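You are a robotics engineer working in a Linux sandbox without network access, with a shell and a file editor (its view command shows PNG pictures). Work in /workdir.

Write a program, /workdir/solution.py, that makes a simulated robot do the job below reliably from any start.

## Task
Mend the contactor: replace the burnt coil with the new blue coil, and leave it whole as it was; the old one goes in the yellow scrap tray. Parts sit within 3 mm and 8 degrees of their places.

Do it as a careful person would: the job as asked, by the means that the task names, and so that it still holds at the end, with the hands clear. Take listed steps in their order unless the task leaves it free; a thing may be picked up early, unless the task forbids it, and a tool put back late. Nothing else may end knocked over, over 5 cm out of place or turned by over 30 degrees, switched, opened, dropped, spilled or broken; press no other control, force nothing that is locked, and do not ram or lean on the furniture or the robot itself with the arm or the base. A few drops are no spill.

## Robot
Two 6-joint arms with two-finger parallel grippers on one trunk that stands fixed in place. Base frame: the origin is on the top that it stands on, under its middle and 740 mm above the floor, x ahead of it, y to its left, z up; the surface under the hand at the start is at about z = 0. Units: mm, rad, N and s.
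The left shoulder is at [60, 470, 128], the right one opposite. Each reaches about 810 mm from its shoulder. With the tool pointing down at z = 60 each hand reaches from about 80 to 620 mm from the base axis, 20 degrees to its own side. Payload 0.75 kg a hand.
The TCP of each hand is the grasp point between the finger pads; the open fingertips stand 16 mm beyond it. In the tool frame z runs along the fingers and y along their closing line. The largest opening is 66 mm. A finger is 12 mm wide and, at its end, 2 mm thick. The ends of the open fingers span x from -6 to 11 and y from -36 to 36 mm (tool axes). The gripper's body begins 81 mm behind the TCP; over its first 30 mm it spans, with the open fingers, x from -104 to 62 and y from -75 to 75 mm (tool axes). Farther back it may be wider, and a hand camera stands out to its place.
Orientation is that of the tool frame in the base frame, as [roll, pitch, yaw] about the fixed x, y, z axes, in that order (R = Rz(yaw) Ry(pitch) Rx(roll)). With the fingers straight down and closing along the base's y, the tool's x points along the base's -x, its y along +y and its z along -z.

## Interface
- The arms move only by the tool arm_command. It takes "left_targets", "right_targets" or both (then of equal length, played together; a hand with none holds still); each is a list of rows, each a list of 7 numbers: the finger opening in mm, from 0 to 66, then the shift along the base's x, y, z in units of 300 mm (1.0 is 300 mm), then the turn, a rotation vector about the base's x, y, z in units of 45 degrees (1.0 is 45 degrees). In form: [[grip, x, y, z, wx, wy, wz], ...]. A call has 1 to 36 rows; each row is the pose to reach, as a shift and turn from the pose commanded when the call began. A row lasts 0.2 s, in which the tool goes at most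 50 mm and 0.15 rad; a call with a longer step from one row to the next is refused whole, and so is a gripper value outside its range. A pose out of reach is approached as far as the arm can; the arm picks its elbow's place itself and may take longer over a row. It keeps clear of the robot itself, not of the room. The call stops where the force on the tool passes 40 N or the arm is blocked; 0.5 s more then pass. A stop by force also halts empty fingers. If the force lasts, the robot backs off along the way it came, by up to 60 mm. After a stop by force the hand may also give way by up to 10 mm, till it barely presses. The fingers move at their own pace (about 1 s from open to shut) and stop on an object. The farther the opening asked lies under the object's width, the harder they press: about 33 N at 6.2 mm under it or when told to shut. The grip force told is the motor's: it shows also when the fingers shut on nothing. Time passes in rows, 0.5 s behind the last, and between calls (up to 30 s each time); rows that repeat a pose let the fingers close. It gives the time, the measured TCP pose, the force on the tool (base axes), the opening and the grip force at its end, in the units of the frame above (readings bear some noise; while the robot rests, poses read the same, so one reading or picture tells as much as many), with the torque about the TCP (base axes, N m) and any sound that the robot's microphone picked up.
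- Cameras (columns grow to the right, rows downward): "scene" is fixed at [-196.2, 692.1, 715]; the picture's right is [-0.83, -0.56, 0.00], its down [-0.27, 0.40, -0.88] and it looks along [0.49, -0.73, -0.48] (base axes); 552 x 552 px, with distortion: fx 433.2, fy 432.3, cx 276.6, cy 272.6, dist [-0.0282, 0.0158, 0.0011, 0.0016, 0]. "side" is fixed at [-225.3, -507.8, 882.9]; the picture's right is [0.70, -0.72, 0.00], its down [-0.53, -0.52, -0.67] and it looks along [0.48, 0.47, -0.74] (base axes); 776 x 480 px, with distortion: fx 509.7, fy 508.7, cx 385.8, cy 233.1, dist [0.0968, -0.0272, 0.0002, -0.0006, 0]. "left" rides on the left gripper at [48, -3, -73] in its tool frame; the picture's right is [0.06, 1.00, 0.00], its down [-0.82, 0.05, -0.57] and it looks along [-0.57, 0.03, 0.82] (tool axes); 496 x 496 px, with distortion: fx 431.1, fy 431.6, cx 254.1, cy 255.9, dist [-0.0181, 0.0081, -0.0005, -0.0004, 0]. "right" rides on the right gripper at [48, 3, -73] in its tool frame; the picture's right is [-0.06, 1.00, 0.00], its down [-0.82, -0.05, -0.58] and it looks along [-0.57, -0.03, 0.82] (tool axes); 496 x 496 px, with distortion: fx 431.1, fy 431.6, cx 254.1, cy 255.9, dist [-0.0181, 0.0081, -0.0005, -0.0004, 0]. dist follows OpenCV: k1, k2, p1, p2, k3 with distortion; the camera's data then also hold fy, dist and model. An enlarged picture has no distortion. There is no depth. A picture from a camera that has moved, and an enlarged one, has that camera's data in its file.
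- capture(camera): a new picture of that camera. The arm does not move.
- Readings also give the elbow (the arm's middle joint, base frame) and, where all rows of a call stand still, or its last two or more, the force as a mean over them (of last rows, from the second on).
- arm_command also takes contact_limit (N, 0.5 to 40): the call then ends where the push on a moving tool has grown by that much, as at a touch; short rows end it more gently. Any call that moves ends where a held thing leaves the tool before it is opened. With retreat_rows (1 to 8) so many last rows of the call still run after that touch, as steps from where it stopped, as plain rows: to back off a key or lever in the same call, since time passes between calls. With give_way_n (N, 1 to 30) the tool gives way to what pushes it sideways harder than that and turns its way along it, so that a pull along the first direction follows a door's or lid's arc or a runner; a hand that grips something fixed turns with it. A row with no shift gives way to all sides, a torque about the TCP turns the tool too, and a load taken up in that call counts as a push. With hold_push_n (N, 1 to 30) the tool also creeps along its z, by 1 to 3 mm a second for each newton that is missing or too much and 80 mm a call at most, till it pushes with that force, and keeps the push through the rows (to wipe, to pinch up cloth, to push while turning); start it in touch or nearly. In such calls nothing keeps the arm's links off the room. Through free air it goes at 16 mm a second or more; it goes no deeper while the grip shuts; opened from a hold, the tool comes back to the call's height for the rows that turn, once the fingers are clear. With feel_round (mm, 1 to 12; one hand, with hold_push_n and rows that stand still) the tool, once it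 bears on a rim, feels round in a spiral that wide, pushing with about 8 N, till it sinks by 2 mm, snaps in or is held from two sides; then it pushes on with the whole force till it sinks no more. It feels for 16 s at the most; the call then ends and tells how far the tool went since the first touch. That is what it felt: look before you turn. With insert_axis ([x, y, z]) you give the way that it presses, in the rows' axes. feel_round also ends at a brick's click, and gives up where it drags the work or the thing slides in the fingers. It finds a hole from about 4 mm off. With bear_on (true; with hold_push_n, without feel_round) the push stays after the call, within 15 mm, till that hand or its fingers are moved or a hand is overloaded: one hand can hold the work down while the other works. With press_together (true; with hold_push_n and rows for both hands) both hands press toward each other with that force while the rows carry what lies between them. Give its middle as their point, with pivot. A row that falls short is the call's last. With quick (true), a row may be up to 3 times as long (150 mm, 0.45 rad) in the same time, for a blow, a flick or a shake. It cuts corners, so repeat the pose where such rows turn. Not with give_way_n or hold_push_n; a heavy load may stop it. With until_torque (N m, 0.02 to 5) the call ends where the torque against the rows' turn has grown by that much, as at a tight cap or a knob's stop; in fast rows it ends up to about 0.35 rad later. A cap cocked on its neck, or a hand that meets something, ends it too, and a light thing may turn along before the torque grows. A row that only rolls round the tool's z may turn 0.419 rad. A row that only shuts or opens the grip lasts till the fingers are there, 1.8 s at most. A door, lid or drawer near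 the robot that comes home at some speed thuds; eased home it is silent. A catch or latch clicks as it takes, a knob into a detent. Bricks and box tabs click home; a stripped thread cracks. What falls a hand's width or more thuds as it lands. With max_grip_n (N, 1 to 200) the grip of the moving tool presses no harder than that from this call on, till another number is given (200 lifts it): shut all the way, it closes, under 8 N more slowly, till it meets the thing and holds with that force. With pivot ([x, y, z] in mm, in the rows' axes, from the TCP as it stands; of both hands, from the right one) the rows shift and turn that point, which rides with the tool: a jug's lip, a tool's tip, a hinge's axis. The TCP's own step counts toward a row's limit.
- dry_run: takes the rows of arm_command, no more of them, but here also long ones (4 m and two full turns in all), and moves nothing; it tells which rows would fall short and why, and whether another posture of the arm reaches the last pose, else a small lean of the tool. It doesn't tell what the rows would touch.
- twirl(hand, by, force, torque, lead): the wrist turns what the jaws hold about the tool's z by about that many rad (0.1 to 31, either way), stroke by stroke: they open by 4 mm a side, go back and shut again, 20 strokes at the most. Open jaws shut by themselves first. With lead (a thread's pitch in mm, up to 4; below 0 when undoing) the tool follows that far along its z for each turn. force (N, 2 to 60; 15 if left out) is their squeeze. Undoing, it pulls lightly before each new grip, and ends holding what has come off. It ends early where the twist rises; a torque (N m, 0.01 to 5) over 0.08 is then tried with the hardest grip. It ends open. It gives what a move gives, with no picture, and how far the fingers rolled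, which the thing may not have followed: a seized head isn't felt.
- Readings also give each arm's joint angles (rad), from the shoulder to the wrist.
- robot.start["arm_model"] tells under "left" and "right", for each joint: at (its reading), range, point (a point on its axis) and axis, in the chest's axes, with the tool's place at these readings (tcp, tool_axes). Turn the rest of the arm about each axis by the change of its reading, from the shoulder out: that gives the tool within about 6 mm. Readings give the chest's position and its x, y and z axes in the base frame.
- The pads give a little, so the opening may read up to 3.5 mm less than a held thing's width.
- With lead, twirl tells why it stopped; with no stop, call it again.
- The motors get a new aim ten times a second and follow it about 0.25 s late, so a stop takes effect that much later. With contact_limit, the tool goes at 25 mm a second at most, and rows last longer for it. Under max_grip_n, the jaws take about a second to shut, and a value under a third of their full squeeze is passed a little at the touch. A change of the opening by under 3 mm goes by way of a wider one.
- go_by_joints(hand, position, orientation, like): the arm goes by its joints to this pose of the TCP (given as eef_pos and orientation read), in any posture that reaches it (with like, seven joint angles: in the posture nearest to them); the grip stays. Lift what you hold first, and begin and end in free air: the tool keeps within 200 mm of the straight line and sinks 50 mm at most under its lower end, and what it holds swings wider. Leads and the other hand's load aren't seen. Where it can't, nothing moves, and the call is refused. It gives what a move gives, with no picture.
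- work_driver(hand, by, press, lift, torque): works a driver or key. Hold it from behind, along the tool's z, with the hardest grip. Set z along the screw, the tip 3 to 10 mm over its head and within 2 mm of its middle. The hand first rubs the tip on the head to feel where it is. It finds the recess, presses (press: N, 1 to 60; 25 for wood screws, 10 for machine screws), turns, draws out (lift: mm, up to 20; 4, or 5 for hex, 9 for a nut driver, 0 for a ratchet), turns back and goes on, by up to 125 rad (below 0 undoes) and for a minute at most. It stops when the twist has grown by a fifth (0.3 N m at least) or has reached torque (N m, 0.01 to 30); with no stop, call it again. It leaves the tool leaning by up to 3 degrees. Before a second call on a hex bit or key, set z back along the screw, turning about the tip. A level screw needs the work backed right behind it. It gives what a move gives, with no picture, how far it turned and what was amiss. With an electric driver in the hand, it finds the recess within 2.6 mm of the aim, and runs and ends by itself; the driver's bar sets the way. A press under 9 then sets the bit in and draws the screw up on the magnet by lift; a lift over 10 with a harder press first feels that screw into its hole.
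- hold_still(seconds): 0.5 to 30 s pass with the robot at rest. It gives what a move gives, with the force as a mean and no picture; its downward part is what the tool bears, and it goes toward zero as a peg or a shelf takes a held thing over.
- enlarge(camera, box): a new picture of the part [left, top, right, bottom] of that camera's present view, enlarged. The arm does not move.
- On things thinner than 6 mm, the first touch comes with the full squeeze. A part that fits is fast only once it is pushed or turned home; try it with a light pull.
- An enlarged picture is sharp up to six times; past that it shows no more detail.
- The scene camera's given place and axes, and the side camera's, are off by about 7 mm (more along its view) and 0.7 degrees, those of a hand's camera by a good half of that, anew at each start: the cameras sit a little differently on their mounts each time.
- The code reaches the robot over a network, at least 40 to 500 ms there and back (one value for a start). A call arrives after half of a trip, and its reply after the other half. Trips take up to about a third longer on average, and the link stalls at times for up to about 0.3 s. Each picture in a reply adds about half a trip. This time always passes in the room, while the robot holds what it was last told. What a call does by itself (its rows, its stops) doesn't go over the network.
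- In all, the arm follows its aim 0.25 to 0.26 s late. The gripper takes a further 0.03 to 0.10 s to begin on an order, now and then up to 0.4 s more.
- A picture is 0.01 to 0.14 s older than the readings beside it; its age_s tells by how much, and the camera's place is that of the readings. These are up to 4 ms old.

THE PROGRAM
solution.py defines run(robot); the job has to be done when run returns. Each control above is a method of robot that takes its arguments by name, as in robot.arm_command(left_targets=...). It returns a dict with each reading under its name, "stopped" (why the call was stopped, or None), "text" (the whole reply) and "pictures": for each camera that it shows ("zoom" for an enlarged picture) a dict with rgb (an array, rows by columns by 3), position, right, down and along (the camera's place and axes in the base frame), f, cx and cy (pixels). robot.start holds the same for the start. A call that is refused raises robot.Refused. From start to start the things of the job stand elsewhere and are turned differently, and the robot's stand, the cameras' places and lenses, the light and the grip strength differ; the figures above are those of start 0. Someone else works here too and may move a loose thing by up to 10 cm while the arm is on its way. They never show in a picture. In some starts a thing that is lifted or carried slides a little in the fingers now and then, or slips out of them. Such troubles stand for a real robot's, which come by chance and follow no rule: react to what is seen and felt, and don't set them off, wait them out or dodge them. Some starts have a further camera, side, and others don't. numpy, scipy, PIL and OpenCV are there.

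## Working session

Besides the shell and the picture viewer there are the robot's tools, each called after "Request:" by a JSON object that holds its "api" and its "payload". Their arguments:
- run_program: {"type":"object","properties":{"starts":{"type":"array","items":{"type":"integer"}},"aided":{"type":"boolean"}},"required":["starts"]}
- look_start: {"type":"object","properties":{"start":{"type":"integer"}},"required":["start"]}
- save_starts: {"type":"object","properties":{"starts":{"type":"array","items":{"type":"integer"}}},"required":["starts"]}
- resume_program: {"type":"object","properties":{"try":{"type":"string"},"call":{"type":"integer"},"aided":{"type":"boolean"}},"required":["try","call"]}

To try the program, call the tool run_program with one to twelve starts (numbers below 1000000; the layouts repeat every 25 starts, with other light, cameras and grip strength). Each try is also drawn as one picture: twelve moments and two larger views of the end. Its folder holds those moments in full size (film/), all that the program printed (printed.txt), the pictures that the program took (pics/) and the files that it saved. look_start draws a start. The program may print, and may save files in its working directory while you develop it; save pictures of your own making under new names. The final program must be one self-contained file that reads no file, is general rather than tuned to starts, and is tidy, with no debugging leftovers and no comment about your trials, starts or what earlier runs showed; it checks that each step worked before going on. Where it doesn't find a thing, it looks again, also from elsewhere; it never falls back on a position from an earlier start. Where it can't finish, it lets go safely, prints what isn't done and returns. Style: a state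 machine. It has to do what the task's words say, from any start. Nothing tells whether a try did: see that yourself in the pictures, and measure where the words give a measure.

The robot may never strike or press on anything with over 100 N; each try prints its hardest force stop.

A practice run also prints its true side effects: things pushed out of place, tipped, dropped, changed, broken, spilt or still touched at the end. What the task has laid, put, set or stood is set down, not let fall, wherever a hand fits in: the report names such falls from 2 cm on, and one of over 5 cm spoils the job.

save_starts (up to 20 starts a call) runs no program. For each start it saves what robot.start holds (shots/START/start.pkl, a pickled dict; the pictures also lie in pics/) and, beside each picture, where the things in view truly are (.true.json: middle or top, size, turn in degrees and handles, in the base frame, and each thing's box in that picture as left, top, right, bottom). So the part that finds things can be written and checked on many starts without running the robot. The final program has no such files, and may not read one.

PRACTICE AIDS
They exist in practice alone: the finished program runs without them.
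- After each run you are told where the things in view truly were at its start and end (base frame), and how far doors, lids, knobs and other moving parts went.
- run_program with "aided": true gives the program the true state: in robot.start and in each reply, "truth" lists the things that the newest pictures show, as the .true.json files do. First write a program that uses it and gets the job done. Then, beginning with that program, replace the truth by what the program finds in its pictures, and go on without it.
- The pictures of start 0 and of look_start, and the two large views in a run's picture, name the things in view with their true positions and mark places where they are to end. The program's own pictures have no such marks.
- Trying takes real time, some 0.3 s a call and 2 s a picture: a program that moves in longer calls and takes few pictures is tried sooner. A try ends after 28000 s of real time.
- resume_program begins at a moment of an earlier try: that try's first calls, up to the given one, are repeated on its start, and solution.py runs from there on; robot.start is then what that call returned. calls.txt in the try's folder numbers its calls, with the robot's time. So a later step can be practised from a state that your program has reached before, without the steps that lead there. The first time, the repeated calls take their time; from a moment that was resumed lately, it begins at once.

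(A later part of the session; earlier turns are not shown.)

Request:
{"api": "run_program", "payload": {"starts": [156,157,158,159,160,161,162,163,164,165,166,167]}}

```text
start 156: the program ran to its end; ended at 402 s after 270 calls; force stops 0; side effects: none; picture: runs/039_start156/film.png
truly, at the start (base frame, mm): new blue coil middle [310.0, 51.0, 13.0], turned -157.0 degrees; white coil retainer middle [250.0, -70.0, 51.0], turned -90.0 degrees; grey arc cover middle [250.0, -70.0, 90.0], turned -90.0 degrees; burnt coil middle [250.0, -70.0, 33.0], turned -90.0 degrees; scrap tray top [133.0, -291.0, 4.0], turned -101.0 degrees; leaflet middle [554.0, 510.0, 133.0], turned -90.0 degrees; clear fuse cover middle [320.0, 330.0, 18.0], turned -90.0 degrees; clear fuse cover middle [320.0, 270.0, 18.0], turned -90.0 degrees; yellow scrap tray middle [133.0, -291.0, 15.0], turned -101.0 degrees; insulating tape middle [495.0, -400.0, 10.0], turned 90.0 degrees; green fuse middle [220.0, 317.0, 15.0], turned -90.0 degrees; leaflet middle [553.0, -68.0, 133.0], turned -94.0 degrees; red fuse middle [220.0, 271.0, 15.0], turned -90.0 degrees; clear fuse cover middle [320.0, 210.0, 18.0], turned -90.0 degrees; green fuse middle [220.0, 225.0, 15.0], turned -90.0 degrees; marker pen middle [595.0, -470.0, 9.0], turned 115.0 degrees
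truly, at the end (base frame, mm): new blue coil middle [250.0, -69.0, 33.0], turned 90.0 degrees; white coil retainer middle [250.0, -69.0, 51.0], turned -90.0 degrees; grey arc cover middle [250.0, -70.0, 90.0], turned -90.0 degrees; burnt coil middle [134.0, -291.0, 17.0], turned -101.0 degrees; scrap tray top [133.0, -291.0, 4.0], turned -101.0 degrees; clear fuse cover middle [320.0, 330.0, 18.0], turned -90.0 degrees; green fuse middle [220.0, 317.0, 15.0], turned -90.0 degrees; clear fuse cover middle [320.0, 270.0, 18.0], turned -90.0 degrees; clear fuse cover middle [320.0, 210.0, 18.0], turned -90.0 degrees; insulating tape middle [495.0, -400.0, 10.0], turned 90.0 degrees; green fuse middle [220.0, 225.0, 15.0], turned -90.0 degrees; leaflet middle [554.0, 510.0, 133.0], turned -90.0 degrees; yellow scrap tray middle [133.0, -291.0, 15.0], turned -101.0 degrees; marker pen middle [595.0, -470.0, 9.0], turned 115.0 degrees; leaflet middle [553.0, -68.0, 133.0], turned -94.0 degrees
The contactor is mended and the burnt coil lies in the scrap tray.

start 157: the program ran to its end; ended at 364 s after 259 calls; force stops 0; side effects: none; picture: runs/039_start157/film.png
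truly, at the start (base frame, mm): new blue coil middle [223.0, 127.0, 13.0], turned -9.0 degrees; white coil retainer middle [250.0, -20.0, 51.0], turned -90.0 degrees; red armature middle [250.0, -20.0, 72.0], turned -90.0 degrees; grey arc cover middle [250.0, -20.0, 90.0], turned -90.0 degrees; burnt coil middle [250.0, -20.0, 33.0], turned -90.0 degrees; scrap tray top [126.0, -187.0, 4.0], turned -89.0 degrees; yellow scrap tray middle [126.0, -187.0, 15.0], turned -89.0 degrees; clear fuse cover middle [320.0, 260.0, 18.0], turned -90.0 degrees; leaflet middle [561.0, -37.0, 133.0], turned -101.0 degrees; green fuse middle [220.0, 275.0, 15.0], turned -90.0 degrees; insulating tape middle [495.0, -350.0, 10.0], turned 90.0 degrees; clear fuse cover middle [320.0, 320.0, 18.0], turned -90.0 degrees; red fuse middle [220.0, 321.0, 15.0], turned -90.0 degrees; green fuse middle [220.0, 367.0, 15.0], turned -90.0 degrees; clear fuse cover middle [320.0, 380.0, 18.0], turned -90.0 degrees; marker pen middle [595.0, -420.0, 9.0], turned 115.0 degrees
truly, at the end (base frame, mm): new blue coil middle [250.0, -20.0, 33.0], turned -90.0 degrees; white coil retainer middle [250.0, -20.0, 51.0], turned -90.0 degrees; grey arc cover middle [250.0, -20.0, 90.0], turned -90.0 degrees; burnt coil middle [128.0, -184.0, 17.0], turned -89.0 degrees; scrap tray top [126.0, -187.0, 4.0], turned -89.0 degrees; clear fuse cover middle [320.0, 380.0, 18.0], turned -90.0 degrees; clear fuse cover middle [320.0, 320.0, 18.0], turned -90.0 degrees; green fuse middle [220.0, 367.0, 15.0], turned -90.0 degrees; red fuse middle [220.0, 321.0, 15.0], turned -90.0 degrees; clear fuse cover middle [320.0, 260.0, 18.0], turned -90.0 degrees; green fuse middle [220.0, 275.0, 15.0], turned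 -90.0 degrees; insulating tape middle [495.0, -350.0, 10.0], turned 90.0 degrees; leaflet middle [553.0, 560.0, 133.0], turned -90.0 degrees; marker pen middle [595.0, -420.0, 9.0], turned 115.0 degrees; yellow scrap tray middle [126.0, -187.0, 15.0], turned -89.0 degrees
The contactor is mended and the burnt coil lies in the scrap tray.

start 158: the program ran to its end; ended at 517 s after 337 calls; force stops 0; side effects: none; picture: runs/039_start158/film.png
truly, at the start (base frame, mm): new blue coil middle [113.0, -33.0, 13.0], turned 64.0 degrees; white coil retainer middle [250.0, -70.0, 51.0], turned -90.0 degrees; red armature middle [250.0, -70.0, 72.0], turned -90.0 degrees; grey arc cover middle [250.0, -70.0, 90.0], turned -90.0 degrees; burnt coil middle [250.0, -70.0, 33.0], turned -90.0 degrees; scrap tray top [329.0, -310.0, 4.0], turned -56.0 degrees; yellow scrap tray middle [329.0, -310.0, 15.0], turned -56.0 degrees; leaflet middle [543.0, 31.0, 133.0], turned -84.0 degrees; clear fuse cover middle [320.0, 210.0, 18.0], turned -90.0 degrees; insulating tape middle [495.0, -400.0, 10.0], turned 90.0 degrees; green fuse middle [220.0, 225.0, 15.0], turned -90.0 degrees; clear fuse cover middle [320.0, 270.0, 18.0], turned -90.0 degrees; red fuse middle [220.0, 271.0, 15.0], turned -90.0 degrees; green fuse middle [220.0, 317.0, 15.0], turned -90.0 degrees; clear fuse cover middle [320.0, 330.0, 18.0], turned -90.0 degrees; marker pen middle [595.0, -470.0, 9.0], turned 115.0 degrees
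truly, at the end (base frame, mm): new blue coil middle [250.0, -69.0, 33.0], turned -90.0 degrees; white coil retainer middle [250.0, -70.0, 51.0], turned -90.0 degrees; red armature middle [250.0, -71.0, 72.0], turned -90.0 degrees; grey arc cover middle [250.0, -70.0, 90.0], turned -90.0 degrees; burnt coil middle [331.0, -309.0, 17.0], turned 34.0 degrees; scrap tray top [329.0, -310.0, 4.0], turned -56.0 degrees; clear fuse cover middle [320.0, 330.0, 18.0], turned -90.0 degrees; yellow scrap tray middle [329.0, -310.0, 15.0], turned -56.0 degrees; green fuse middle [220.0, 317.0, 15.0], turned -90.0 degrees; clear fuse cover middle [320.0, 270.0, 18.0], turned -90.0 degrees; red fuse middle [220.0, 271.0, 15.0], turned -90.0 degrees; clear fuse cover middle [320.0, 210.0, 18.0], turned -90.0 degrees; insulating tape middle [495.0, -400.0, 10.0], turned 90.0 degrees; green fuse middle [220.0, 225.0, 15.0], turned -90.0 degrees; leaflet middle [554.0, 510.0, 133.0], turned -90.0 degrees; marker pen middle [595.0, -470.0, 9.0], turned 115.0 degrees
SCRAP: the burnt coil slipped out of the fingers
PARK: the burnt coil slipped out of the fingers
The contactor is mended and the burnt coil lies in the scrap tray.

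start 159: the program ran to its end; ended at 388 s after 290 calls; force stops 0; side effects: none; picture: runs/039_start159/film.png
truly, at the start (base frame, mm): new blue coil middle [62.0, 114.0, 13.0], turned -61.0 degrees; white coil retainer middle [250.0, -70.0, 51.0], turned -90.0 degrees; red armature middle [250.0, -70.0, 72.0], turned -90.0 degrees; grey arc cover middle [250.0, -70.0, 90.0], turned -90.0 degrees; burnt coil middle [250.0, -70.0, 33.0], turned -90.0 degrees; scrap tray top [189.0, -265.0, 4.0], turned -95.0 degrees; clear fuse cover middle [320.0, 330.0, 18.0], turned -90.0 degrees; leaflet middle [554.0, 510.0, 133.0], turned -90.0 degrees; yellow scrap tray middle [189.0, -265.0, 15.0], turned -95.0 degrees; green fuse middle [220.0, 317.0, 15.0], turned -90.0 degrees; clear fuse cover middle [320.0, 270.0, 18.0], turned -90.0 degrees; red fuse middle [220.0, 271.0, 15.0], turned -90.0 degrees; insulating tape middle [495.0, -400.0, 10.0], turned 90.0 degrees; clear fuse cover middle [320.0, 210.0, 18.0], turned -90.0 degrees; green fuse middle [220.0, 225.0, 15.0], turned -90.0 degrees; leaflet middle [543.0, -34.0, 133.0], turned -107.0 degrees
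truly, at the end (base frame, mm): new blue coil middle [250.0, -70.0, 33.0], turned -90.0 degrees; white coil retainer middle [250.0, -70.0, 51.0], turned -90.0 degrees; red armature middle [250.0, -71.0, 72.0], turned -90.0 degrees; grey arc cover middle [250.0, -70.0, 90.0], turned -90.0 degrees; burnt coil middle [190.0, -268.0, 17.0], turned -96.0 degrees; scrap tray top [189.0, -265.0, 4.0], turned -95.0 degrees; clear fuse cover middle [320.0, 330.0, 18.0], turned -90.0 degrees; clear fuse cover middle [320.0, 270.0, 18.0], turned -90.0 degrees; green fuse middle [220.0, 317.0, 15.0], turned -90.0 degrees; red fuse middle [220.0, 271.0, 15.0], turned -90.0 degrees; insulating tape middle [495.0, -400.0, 10.0], turned 90.0 degrees; clear fuse cover middle [320.0, 210.0, 18.0], turned -90.0 degrees; yellow scrap tray middle [189.0, -265.0, 15.0], turned -95.0 degrees; green fuse middle [220.0, 225.0, 15.0], turned -90.0 degrees; leaflet middle [554.0, 510.0, 133.0], turned -90.0 degrees; marker pen middle [595.0, -470.0, 9.0], turned 115.0 degrees
GRASP: the retainer is no longer under the hand
The contactor is mended and the burnt coil lies in the scrap tray.

start 160: the program ran to its end; ended at 432 s after 284 calls; force stops 0; side effects: none; picture: runs/039_start160/film.png
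truly, at the start (base frame, mm): new blue coil middle [244.0, 84.0, 13.0], turned 85.0 degrees; white coil retainer middle [250.0, -70.0, 51.0], turned -90.0 degrees; red armature middle [250.0, -70.0, 72.0], turned -90.0 degrees; grey arc cover middle [250.0, -70.0, 90.0], turned -90.0 degrees; burnt coil middle [250.0, -70.0, 33.0], turned -90.0 degrees; scrap tray top [192.0, -307.0, 4.0], turned -118.0 degrees; leaflet middle [497.0, -72.0, 133.0], turned -91.0 degrees; clear fuse cover middle [320.0, 210.0, 18.0], turned -90.0 degrees; green fuse middle [220.0, 225.0, 15.0], turned -90.0 degrees; clear fuse cover middle [320.0, 270.0, 18.0], turned -90.0 degrees; red fuse middle [220.0, 271.0, 15.0], turned -90.0 degrees; yellow scrap tray middle [192.0, -307.0, 15.0], turned -118.0 degrees; clear fuse cover middle [320.0, 330.0, 18.0], turned -90.0 degrees; green fuse middle [220.0, 317.0, 15.0], turned -90.0 degrees; insulating tape middle [495.0, -400.0, 10.0], turned 90.0 degrees
truly, at the end (base frame, mm): new blue coil middle [250.0, -70.0, 33.0], turned 90.0 degrees; white coil retainer middle [250.0, -70.0, 51.0], turned -90.0 degrees; red armature middle [250.0, -70.0, 72.0], turned -90.0 degrees; grey arc cover middle [250.0, -70.0, 90.0], turned -90.0 degrees; burnt coil middle [191.0, -311.0, 17.0], turned -117.0 degrees; scrap tray top [192.0, -307.0, 4.0], turned -118.0 degrees; clear fuse cover middle [320.0, 330.0, 18.0], turned -90.0 degrees; green fuse middle [220.0, 317.0, 15.0], turned -90.0 degrees; clear fuse cover middle [320.0, 270.0, 18.0], turned -90.0 degrees; red fuse middle [220.0, 271.0, 15.0], turned -90.0 degrees; yellow scrap tray middle [192.0, -307.0, 15.0], turned -118.0 degrees; insulating tape middle [495.0, -400.0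, 10.0], turned 90.0 degrees; clear fuse cover middle [320.0, 210.0, 18.0], turned -90.0 degrees; leaflet middle [554.0, 510.0, 133.0], turned -90.0 degrees; green fuse middle [220.0, 225.0, 15.0], turned -90.0 degrees; marker pen middle [595.0, -470.0, 9.0], turned 115.0 degrees
The contactor is mended and the burnt coil lies in the scrap tray.

start 161: the program ran to its end; ended at 382 s after 271 calls; force stops 0; side effects: none; picture: runs/039_start161/film.png
truly, at the start (base frame, mm): new blue coil middle [130.0, -122.0, 13.0], turned 72.0 degrees; white coil retainer middle [250.0, -70.0, 51.0], turned -90.0 degrees; grey arc cover middle [250.0, -70.0, 90.0], turned -90.0 degrees; burnt coil middle [250.0, -70.0, 33.0], turned -90.0 degrees; scrap tray top [310.0, -315.0, 4.0], turned -89.0 degrees; leaflet middle [554.0, 510.0, 133.0], turned -90.0 degrees; yellow scrap tray middle [310.0, -315.0, 15.0], turned -89.0 degrees; insulating tape middle [495.0, -400.0, 10.0], turned 90.0 degrees; clear fuse cover middle [320.0, 330.0, 18.0], turned -90.0 degrees; clear fuse cover middle [320.0, 270.0, 18.0], turned -90.0 degrees; green fuse middle [220.0, 317.0, 15.0], turned -90.0 degrees; marker pen middle [595.0, -470.0, 9.0], turned 115.0 degrees; red fuse middle [220.0, 271.0, 15.0], turned -90.0 degrees; clear fuse cover middle [320.0, 210.0, 18.0], turned -90.0 degrees; green fuse middle [220.0, 225.0, 15.0], turned -90.0 degrees
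truly, at the end (base frame, mm): new blue coil middle [250.0, -69.0, 33.0], turned 90.0 degrees; white coil retainer middle [250.0, -69.0, 51.0], turned -90.0 degrees; grey arc cover middle [250.0, -70.0, 90.0], turned -90.0 degrees; burnt coil middle [309.0, -315.0, 17.0], turned -118.0 degrees; scrap tray top [310.0, -315.0, 4.0], turned -89.0 degrees; clear fuse cover middle [320.0, 330.0, 18.0], turned -90.0 degrees; yellow scrap tray middle [310.0, -315.0, 15.0], turned -89.0 degrees; clear fuse cover middle [320.0, 270.0, 18.0], turned -90.0 degrees; green fuse middle [220.0, 317.0, 15.0], turned -90.0 degrees; red fuse middle [220.0, 271.0, 15.0], turned -90.0 degrees; clear fuse cover middle [320.0, 210.0, 18.0], turned -90.0 degrees; green fuse middle [220.0, 225.0, 15.0], turned -90.0 degrees; insulating tape middle [495.0, -400.0, 10.0], turned 90.0 degrees; leaflet middle [554.0, 510.0, 133.0], turned -90.0 degrees; marker pen middle [595.0, -470.0, 9.0], turned 115.0 degrees
LIFT: the new coil slipped out of the fingers
FIT: the armature slipped out of the fingers
The contactor is mended and the burnt coil lies in the scrap tray.

start 162: the program ran to its end; ended at 400 s after 296 calls; force stops 0; side effects: none; picture: runs/039_start162/film.png
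truly, at the start (base frame, mm): new blue coil middle [359.0, -85.0, 13.0], turned 78.0 degrees; white coil retainer middle [250.0, -20.0, 51.0], turned -90.0 degrees; red armature middle [250.0, -20.0, 72.0], turned -90.0 degrees; grey arc cover middle [250.0, -20.0, 90.0], turned -90.0 degrees; burnt coil middle [250.0, -20.0, 33.0], turned -90.0 degrees; scrap tray top [204.0, -217.0, 4.0], turned -90.0 degrees; insulating tape middle [495.0, -350.0, 10.0], turned 90.0 degrees; yellow scrap tray middle [204.0, -217.0, 15.0], turned -90.0 degrees; leaflet middle [523.0, -55.0, 133.0], turned -84.0 degrees; clear fuse cover middle [320.0, 260.0, 18.0], turned -90.0 degrees; green fuse middle [220.0, 275.0, 15.0], turned -90.0 degrees; marker pen middle [595.0, -420.0, 9.0], turned 115.0 degrees; clear fuse cover middle [320.0, 320.0, 18.0], turned -90.0 degrees; green fuse middle [220.0, 367.0, 15.0], turned -90.0 degrees; clear fuse cover middle [320.0, 380.0, 18.0], turned -90.0 degrees
truly, at the end (base frame, mm): new blue coil middle [250.0, -19.0, 33.0], turned 90.0 degrees; white coil retainer middle [250.0, -20.0, 51.0], turned -90.0 degrees; red armature middle [250.0, -19.0, 72.0], turned -90.0 degrees; grey arc cover middle [250.0, -20.0, 90.0], turned -90.0 degrees; burnt coil middle [205.0, -215.0, 17.0], turned -89.0 degrees; scrap tray top [204.0, -217.0, 4.0], turned -90.0 degrees; clear fuse cover middle [320.0, 380.0, 18.0], turned -90.0 degrees; clear fuse cover middle [320.0, 320.0, 18.0], turned -90.0 degrees; green fuse middle [220.0, 367.0, 15.0], turned -90.0 degrees; clear fuse cover middle [320.0, 260.0, 18.0], turned -90.0 degrees; green fuse middle [220.0, 275.0, 15.0], turned -90.0 degrees; insulating tape middle [495.0, -350.0, 10.0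], turned 90.0 degrees; yellow scrap tray middle [204.0, -217.0, 15.0], turned -90.0 degrees; leaflet middle [553.0, 560.0, 133.0], turned -90.0 degrees; marker pen middle [595.0, -420.0, 9.0], turned 115.0 degrees; leaflet middle [523.0, -55.0, 133.0], turned -84.0 degrees
GRASP: the arc cover is no longer under the hand
The contactor is mended and the burnt coil lies in the scrap tray.

start 163: the program ran to its end; ended at 438 s after 262 calls; force stops 0; side effects: none; picture: runs/039_start163/film.png
truly, at the start (base frame, mm): new blue coil middle [101.0, -61.0, 13.0], turned 16.0 degrees; white coil retainer middle [250.0, -70.0, 51.0], turned -90.0 degrees; red armature middle [250.0, -70.0, 72.0], turned -90.0 degrees; grey arc cover middle [250.0, -70.0, 90.0], turned -90.0 degrees; burnt coil middle [250.0, -70.0, 33.0], turned -90.0 degrees; scrap tray top [267.0, -281.0, 4.0], turned -124.0 degrees; leaflet middle [554.0, 510.0, 133.0], turned -90.0 degrees; insulating tape middle [495.0, -400.0, 10.0], turned 90.0 degrees; clear fuse cover middle [320.0, 330.0, 18.0], turned -90.0 degrees; yellow scrap tray middle [267.0, -281.0, 15.0], turned -124.0 degrees; clear fuse cover middle [320.0, 270.0, 18.0], turned -90.0 degrees; green fuse middle [220.0, 317.0, 15.0], turned -90.0 degrees; marker pen middle [595.0, -470.0, 9.0], turned 115.0 degrees; leaflet middle [536.0, -116.0, 133.0], turned -87.0 degrees; red fuse middle [220.0, 271.0, 15.0], turned -90.0 degrees; clear fuse cover middle [320.0, 210.0, 18.0], turned -90.0 degrees
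truly, at the end (base frame, mm): new blue coil middle [250.0, -70.0, 33.0], turned 90.0 degrees; white coil retainer middle [250.0, -70.0, 51.0], turned -90.0 degrees; red armature middle [250.0, -70.0, 72.0], turned -90.0 degrees; grey arc cover middle [250.0, -70.0, 90.0], turned -90.0 degrees; burnt coil middle [268.0, -281.0, 17.0], turned -124.0 degrees; scrap tray top [267.0, -281.0, 4.0], turned -124.0 degrees; clear fuse cover middle [320.0, 330.0, 18.0], turned -90.0 degrees; green fuse middle [220.0, 317.0, 15.0], turned -90.0 degrees; clear fuse cover middle [320.0, 270.0, 18.0], turned -90.0 degrees; yellow scrap tray middle [267.0, -281.0, 15.0], turned -124.0 degrees; red fuse middle [220.0, 271.0, 15.0], turned -90.0 degrees; clear fuse cover middle [320.0, 210.0, 18.0], turned -90.0 degrees; insulating tape middle [495.0, -400.0, 10.0], turned 90.0 degrees; green fuse middle [220.0, 225.0, 15.0], turned -90.0 degrees; leaflet middle [554.0, 510.0, 133.0], turned -90.0 degrees; marker pen middle [595.0, -470.0, 9.0], turned 115.0 degrees
The contactor is mended and the burnt coil lies in the scrap tray.

start 164: the program ran to its end; ended at 330 s after 281 calls; force stops 0; side effects: none; picture: runs/039_start164/film.png
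truly, at the start (base frame, mm): new blue coil middle [283.0, 56.0, 13.0], turned -98.0 degrees; white coil retainer middle [250.0, -70.0, 51.0], turned -90.0 degrees; red armature middle [250.0, -70.0, 72.0], turned -90.0 degrees; grey arc cover middle [250.0, -70.0, 90.0], turned -90.0 degrees; burnt coil middle [250.0, -70.0, 33.0], turned -90.0 degrees; scrap tray top [186.0, -313.0, 4.0], turned -56.0 degrees; leaflet middle [502.0, -63.0, 133.0], turned -75.0 degrees; clear fuse cover middle [320.0, 210.0, 18.0], turned -90.0 degrees; green fuse middle [220.0, 225.0, 15.0], turned -90.0 degrees; clear fuse cover middle [320.0, 270.0, 18.0], turned -90.0 degrees; red fuse middle [220.0, 271.0, 15.0], turned -90.0 degrees; yellow scrap tray middle [186.0, -313.0, 15.0], turned -56.0 degrees; green fuse middle [220.0, 317.0, 15.0], turned -90.0 degrees; clear fuse cover middle [320.0, 330.0, 18.0], turned -90.0 degrees; insulating tape middle [495.0, -400.0, 10.0], turned 90.0 degrees
truly, at the end (base frame, mm): new blue coil middle [250.0, -70.0, 33.0], turned -90.0 degrees; white coil retainer middle [250.0, -69.0, 51.0], turned -90.0 degrees; red armature middle [250.0, -70.0, 72.0], turned -90.0 degrees; grey arc cover middle [250.0, -70.0, 90.0], turned -90.0 degrees; burnt coil middle [186.0, -317.0, 17.0], turned -115.0 degrees; scrap tray top [186.0, -313.0, 4.0], turned -56.0 degrees; clear fuse cover middle [320.0, 330.0, 18.0], turned -90.0 degrees; green fuse middle [220.0, 317.0, 15.0], turned -90.0 degrees; clear fuse cover middle [320.0, 270.0, 18.0], turned -90.0 degrees; red fuse middle [220.0, 271.0, 15.0], turned -90.0 degrees; yellow scrap tray middle [186.0, -313.0, 15.0], turned -56.0 degrees; clear fuse cover middle [320.0, 210.0, 18.0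], turned -90.0 degrees; green fuse middle [220.0, 225.0, 15.0], turned -90.0 degrees; insulating tape middle [495.0, -400.0, 10.0], turned 90.0 degrees; leaflet middle [554.0, 510.0, 133.0], turned -90.0 degrees; marker pen middle [595.0, -470.0, 9.0], turned 115.0 degrees
The contactor is mended and the burnt coil lies in the scrap tray.

start 165: the program ran to its end; ended at 349 s after 255 calls; force stops 0; side effects: none; picture: runs/039_start165/film.png
truly, at the start (base frame, mm): new blue coil middle [152.0, 4.0, 13.0], turned -86.0 degrees; white coil retainer middle [250.0, -70.0, 51.0], turned -90.0 degrees; grey arc cover middle [250.0, -70.0, 90.0], turned -90.0 degrees; burnt coil middle [250.0, -70.0, 33.0], turned -90.0 degrees; scrap tray top [267.0, -311.0, 4.0], turned -102.0 degrees; clear fuse cover middle [320.0, 330.0, 18.0], turned -90.0 degrees; yellow scrap tray middle [267.0, -311.0, 15.0], turned -102.0 degrees; leaflet middle [554.0, 510.0, 133.0], turned -90.0 degrees; green fuse middle [220.0, 317.0, 15.0], turned -90.0 degrees; clear fuse cover middle [320.0, 270.0, 18.0], turned -90.0 degrees; red fuse middle [220.0, 271.0, 15.0], turned -90.0 degrees; clear fuse cover middle [320.0, 210.0, 18.0], turned -90.0 degrees; green fuse middle [220.0, 225.0, 15.0], turned -90.0 degrees; insulating tape middle [495.0, -400.0, 10.0], turned 90.0 degrees
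truly, at the end (base frame, mm): new blue coil middle [250.0, -70.0, 33.0], turned -90.0 degrees; white coil retainer middle [250.0, -70.0, 51.0], turned -90.0 degrees; grey arc cover middle [250.0, -70.0, 90.0], turned -90.0 degrees; burnt coil middle [269.0, -311.0, 17.0], turned -102.0 degrees; scrap tray top [267.0, -311.0, 4.0], turned -102.0 degrees; clear fuse cover middle [320.0, 330.0, 18.0], turned -90.0 degrees; green fuse middle [220.0, 317.0, 15.0], turned -90.0 degrees; clear fuse cover middle [320.0, 270.0, 18.0], turned -90.0 degrees; yellow scrap tray middle [267.0, -311.0, 15.0], turned -102.0 degrees; red fuse middle [220.0, 271.0, 15.0], turned -90.0 degrees; clear fuse cover middle [320.0, 210.0, 18.0], turned -90.0 degrees; insulating tape middle [495.0, -400.0, 10.0], turned 90.0 degrees; green fuse middle [220.0, 225.0, 15.0], turned -90.0 degrees; leaflet middle [554.0, 510.0, 133.0], turned -90.0 degrees; marker pen middle [595.0, -470.0, 9.0], turned 115.0 degrees; leaflet middle [546.0, -47.0, 133.0], turned -91.0 degrees
PARK: the arc cover slipped out of the fingers
The contactor is mended and the burnt coil lies in the scrap tray.

start 166: the program ran to its end; ended at 410 s after 275 calls; force stops 0; side effects: none; picture: runs/039_start166/film.png
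truly, at the start (base frame, mm): new blue coil middle [148.0, -111.0, 13.0], turned 143.0 degrees; white coil retainer middle [250.0, -120.0, 51.0], turned -90.0 degrees; grey arc cover middle [250.0, -120.0, 90.0], turned -90.0 degrees; burnt coil middle [250.0, -120.0, 33.0], turned -90.0 degrees; scrap tray top [145.0, -253.0, 4.0], turned -123.0 degrees; leaflet middle [554.0, 460.0, 133.0], turned -90.0 degrees; insulating tape middle [495.0, -450.0, 10.0], turned 90.0 degrees; clear fuse cover middle [320.0, 280.0, 18.0], turned -90.0 degrees; clear fuse cover middle [320.0, 220.0, 18.0], turned -90.0 degrees; green fuse middle [220.0, 267.0, 15.0], turned -90.0 degrees; marker pen middle [595.0, -520.0, 9.0], turned 115.0 degrees; yellow scrap tray middle [145.0, -253.0, 15.0], turned -123.0 degrees; red fuse middle [220.0, 221.0, 15.0], turned -90.0 degrees; leaflet middle [543.0, -131.0, 133.0], turned -102.0 degrees; clear fuse cover middle [320.0, 160.0, 18.0], turned -90.0 degrees; green fuse middle [220.0, 175.0, 15.0], turned -90.0 degrees
truly, at the end (base frame, mm): new blue coil middle [250.0, -119.0, 33.0], turned -90.0 degrees; white coil retainer middle [250.0, -119.0, 51.0], turned -90.0 degrees; red armature middle [250.0, -119.0, 72.0], turned -90.0 degrees; grey arc cover middle [250.0, -120.0, 90.0], turned -90.0 degrees; burnt coil middle [145.0, -253.0, 17.0], turned -92.0 degrees; scrap tray top [145.0, -253.0, 4.0], turned -123.0 degrees; clear fuse cover middle [320.0, 280.0, 18.0], turned -90.0 degrees; green fuse middle [220.0, 267.0, 15.0], turned -90.0 degrees; clear fuse cover middle [320.0, 220.0, 18.0], turned -90.0 degrees; leaflet middle [554.0, 460.0, 133.0], turned -90.0 degrees; red fuse middle [220.0, 221.0, 15.0], turned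 -90.0 degrees; insulating tape middle [495.0, -450.0, 10.0], turned 90.0 degrees; yellow scrap tray middle [145.0, -253.0, 15.0], turned -123.0 degrees; clear fuse cover middle [320.0, 160.0, 18.0], turned -90.0 degrees; green fuse middle [220.0, 175.0, 15.0], turned -90.0 degrees; leaflet middle [543.0, -131.0, 133.0], turned -102.0 degrees
GRASP: the new coil is no longer under the hand
The contactor is mended and the burnt coil lies in the scrap tray.

start 167: the program ran to its end; ended at 358 s after 288 calls; force stops 0; side effects: none; picture: runs/039_start167/film.png
truly, at the start (base frame, mm): new blue coil middle [120.0, 114.0, 13.0], turned 95.0 degrees; white coil retainer middle [250.0, -20.0, 51.0], turned -90.0 degrees; red armature middle [250.0, -20.0, 72.0], turned -90.0 degrees; grey arc cover middle [250.0, -20.0, 90.0], turned -90.0 degrees; burnt coil middle [250.0, -20.0, 33.0], turned -90.0 degrees; scrap tray top [186.0, -230.0, 4.0], turned -56.0 degrees; clear fuse cover middle [320.0, 260.0, 18.0], turned -90.0 degrees; yellow scrap tray middle [186.0, -230.0, 15.0], turned -56.0 degrees; leaflet middle [522.0, -37.0, 133.0], turned -87.0 degrees; green fuse middle [220.0, 275.0, 15.0], turned -90.0 degrees; red fuse middle [220.0, 321.0, 15.0], turned -90.0 degrees; clear fuse cover middle [320.0, 380.0, 18.0], turned -90.0 degrees; insulating tape middle [495.0, -350.0, 10.0], turned 90.0 degrees
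truly, at the end (base frame, mm): new blue coil middle [250.0, -19.0, 33.0], turned 89.0 degrees; white coil retainer middle [251.0, -19.0, 51.0], turned -90.0 degrees; red armature middle [250.0, -20.0, 72.0], turned -91.0 degrees; grey arc cover middle [250.0, -20.0, 90.0], turned -90.0 degrees; burnt coil middle [189.0, -230.0, 17.0], turned -86.0 degrees; scrap tray top [186.0, -230.0, 4.0], turned -56.0 degrees; clear fuse cover middle [320.0, 380.0, 18.0], turned -90.0 degrees; clear fuse cover middle [320.0, 320.0, 18.0], turned -90.0 degrees; green fuse middle [220.0, 367.0, 15.0], turned -90.0 degrees; red fuse middle [220.0, 321.0, 15.0], turned -90.0 degrees; clear fuse cover middle [320.0, 260.0, 18.0], turned -90.0 degrees; green fuse middle [220.0, 275.0, 15.0], turned -90.0 degrees; insulating tape middle [495.0, -350.0, 10.0], turned 90.0 degrees; yellow scrap tray middle [186.0, -230.0, 15.0], turned -56.0 degrees; marker pen middle [595.0, -420.0, 9.0], turned 115.0 degrees; leaflet middle [522.0, -37.0, 133.0], turned -87.0 degrees
The contactor is mended and the burnt coil lies in the scrap tray.
```

```bash
cd /workdir && ls runs/039_start156 runs/039_start156/pics | head -14; ls runs/039_start156/pics | tail -6; python - <<'E'
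import glob,cv2,numpy as np
rows=[]
for s in (156,157,161,165):
    fs=sorted(glob.glob(f'runs/039_start{s}/pics/*right.png'))
    print(s,len(fs))
    red=[]
    for f in fs:
        im=cv2.imread(f).astype(int); red.append(((im[...,2]>im[...,1]*1.7+15)&(im[...,2]>im[...,0]*1.7+15)).mean())
    print(np.round(red[-18:],2))
E
```

```text
runs/039_start156:
calls.txt
film
film.png
pics
printed.txt
solution.py

runs/039_start156/pics:
000_left.json
000_left.png
000_right.json
000_right.png
000_scene.json
300_right.json
300_right.png
303_right.json
303_right.png
308_right.json
308_right.png
156 89
[0.08 0.09 0.09 0.09 0.09 0.03 0.   0.   0.   0.   0.   0.   0.   0.
 0.   0.   0.   0.  ]
157 77
[0.11 0.12 0.12 0.11 0.12 0.13 0.04 0.   0.   0.   0.   0.   0.   0.
 0.   0.   0.   0.  ]
161 87
[0.14 0.13 0.14 0.14 0.14 0.05 0.   0.   0.   0.   0.   0.   0.   0.
 0.   0.   0.   0.  ]
165 87
[0.12 0.12 0.12 0.12 0.12 0.04 0.   0.   0.   0.   0.   0.   0.   0.01
 0.   0.   0.   0.  ]
```

```bash
cd /workdir && cat > tools/arm_check.py <<'E'
import glob,cv2,sys,numpy as np
# for each run folder: the last look at the seated armature, and the last look of all
top,bot=[],[]
for d in sys.argv[1:]:
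    fs=sorted(glob.glob(f'/workdir/runs/{d}/pics/*right.png')); ims=[cv2.imread(f) for f in fs]
    red=np.array([((i[...,2]>i[...,1]*1.7+15)&(i[...,2]>i[...,0]*1.7+15)).mean() for i in ims])
    k=np.flatnonzero(red>0.025)[-1]
    for row,i in ((top,ims[k]),(bot,ims[-1])):
        i=cv2.resize(i,(330,330)); cv2.putText(i,d[4:],(5,18),0,0.6,(0,255,255),2); row.append(i)
cv2.imwrite('/workdir/view/a.png',np.vstack([np.hstack(top),np.hstack(bot)]))
E
python tools/arm_check.py 039_start156 039_start157 039_start161 039_start165
```

```text
(no output)
```

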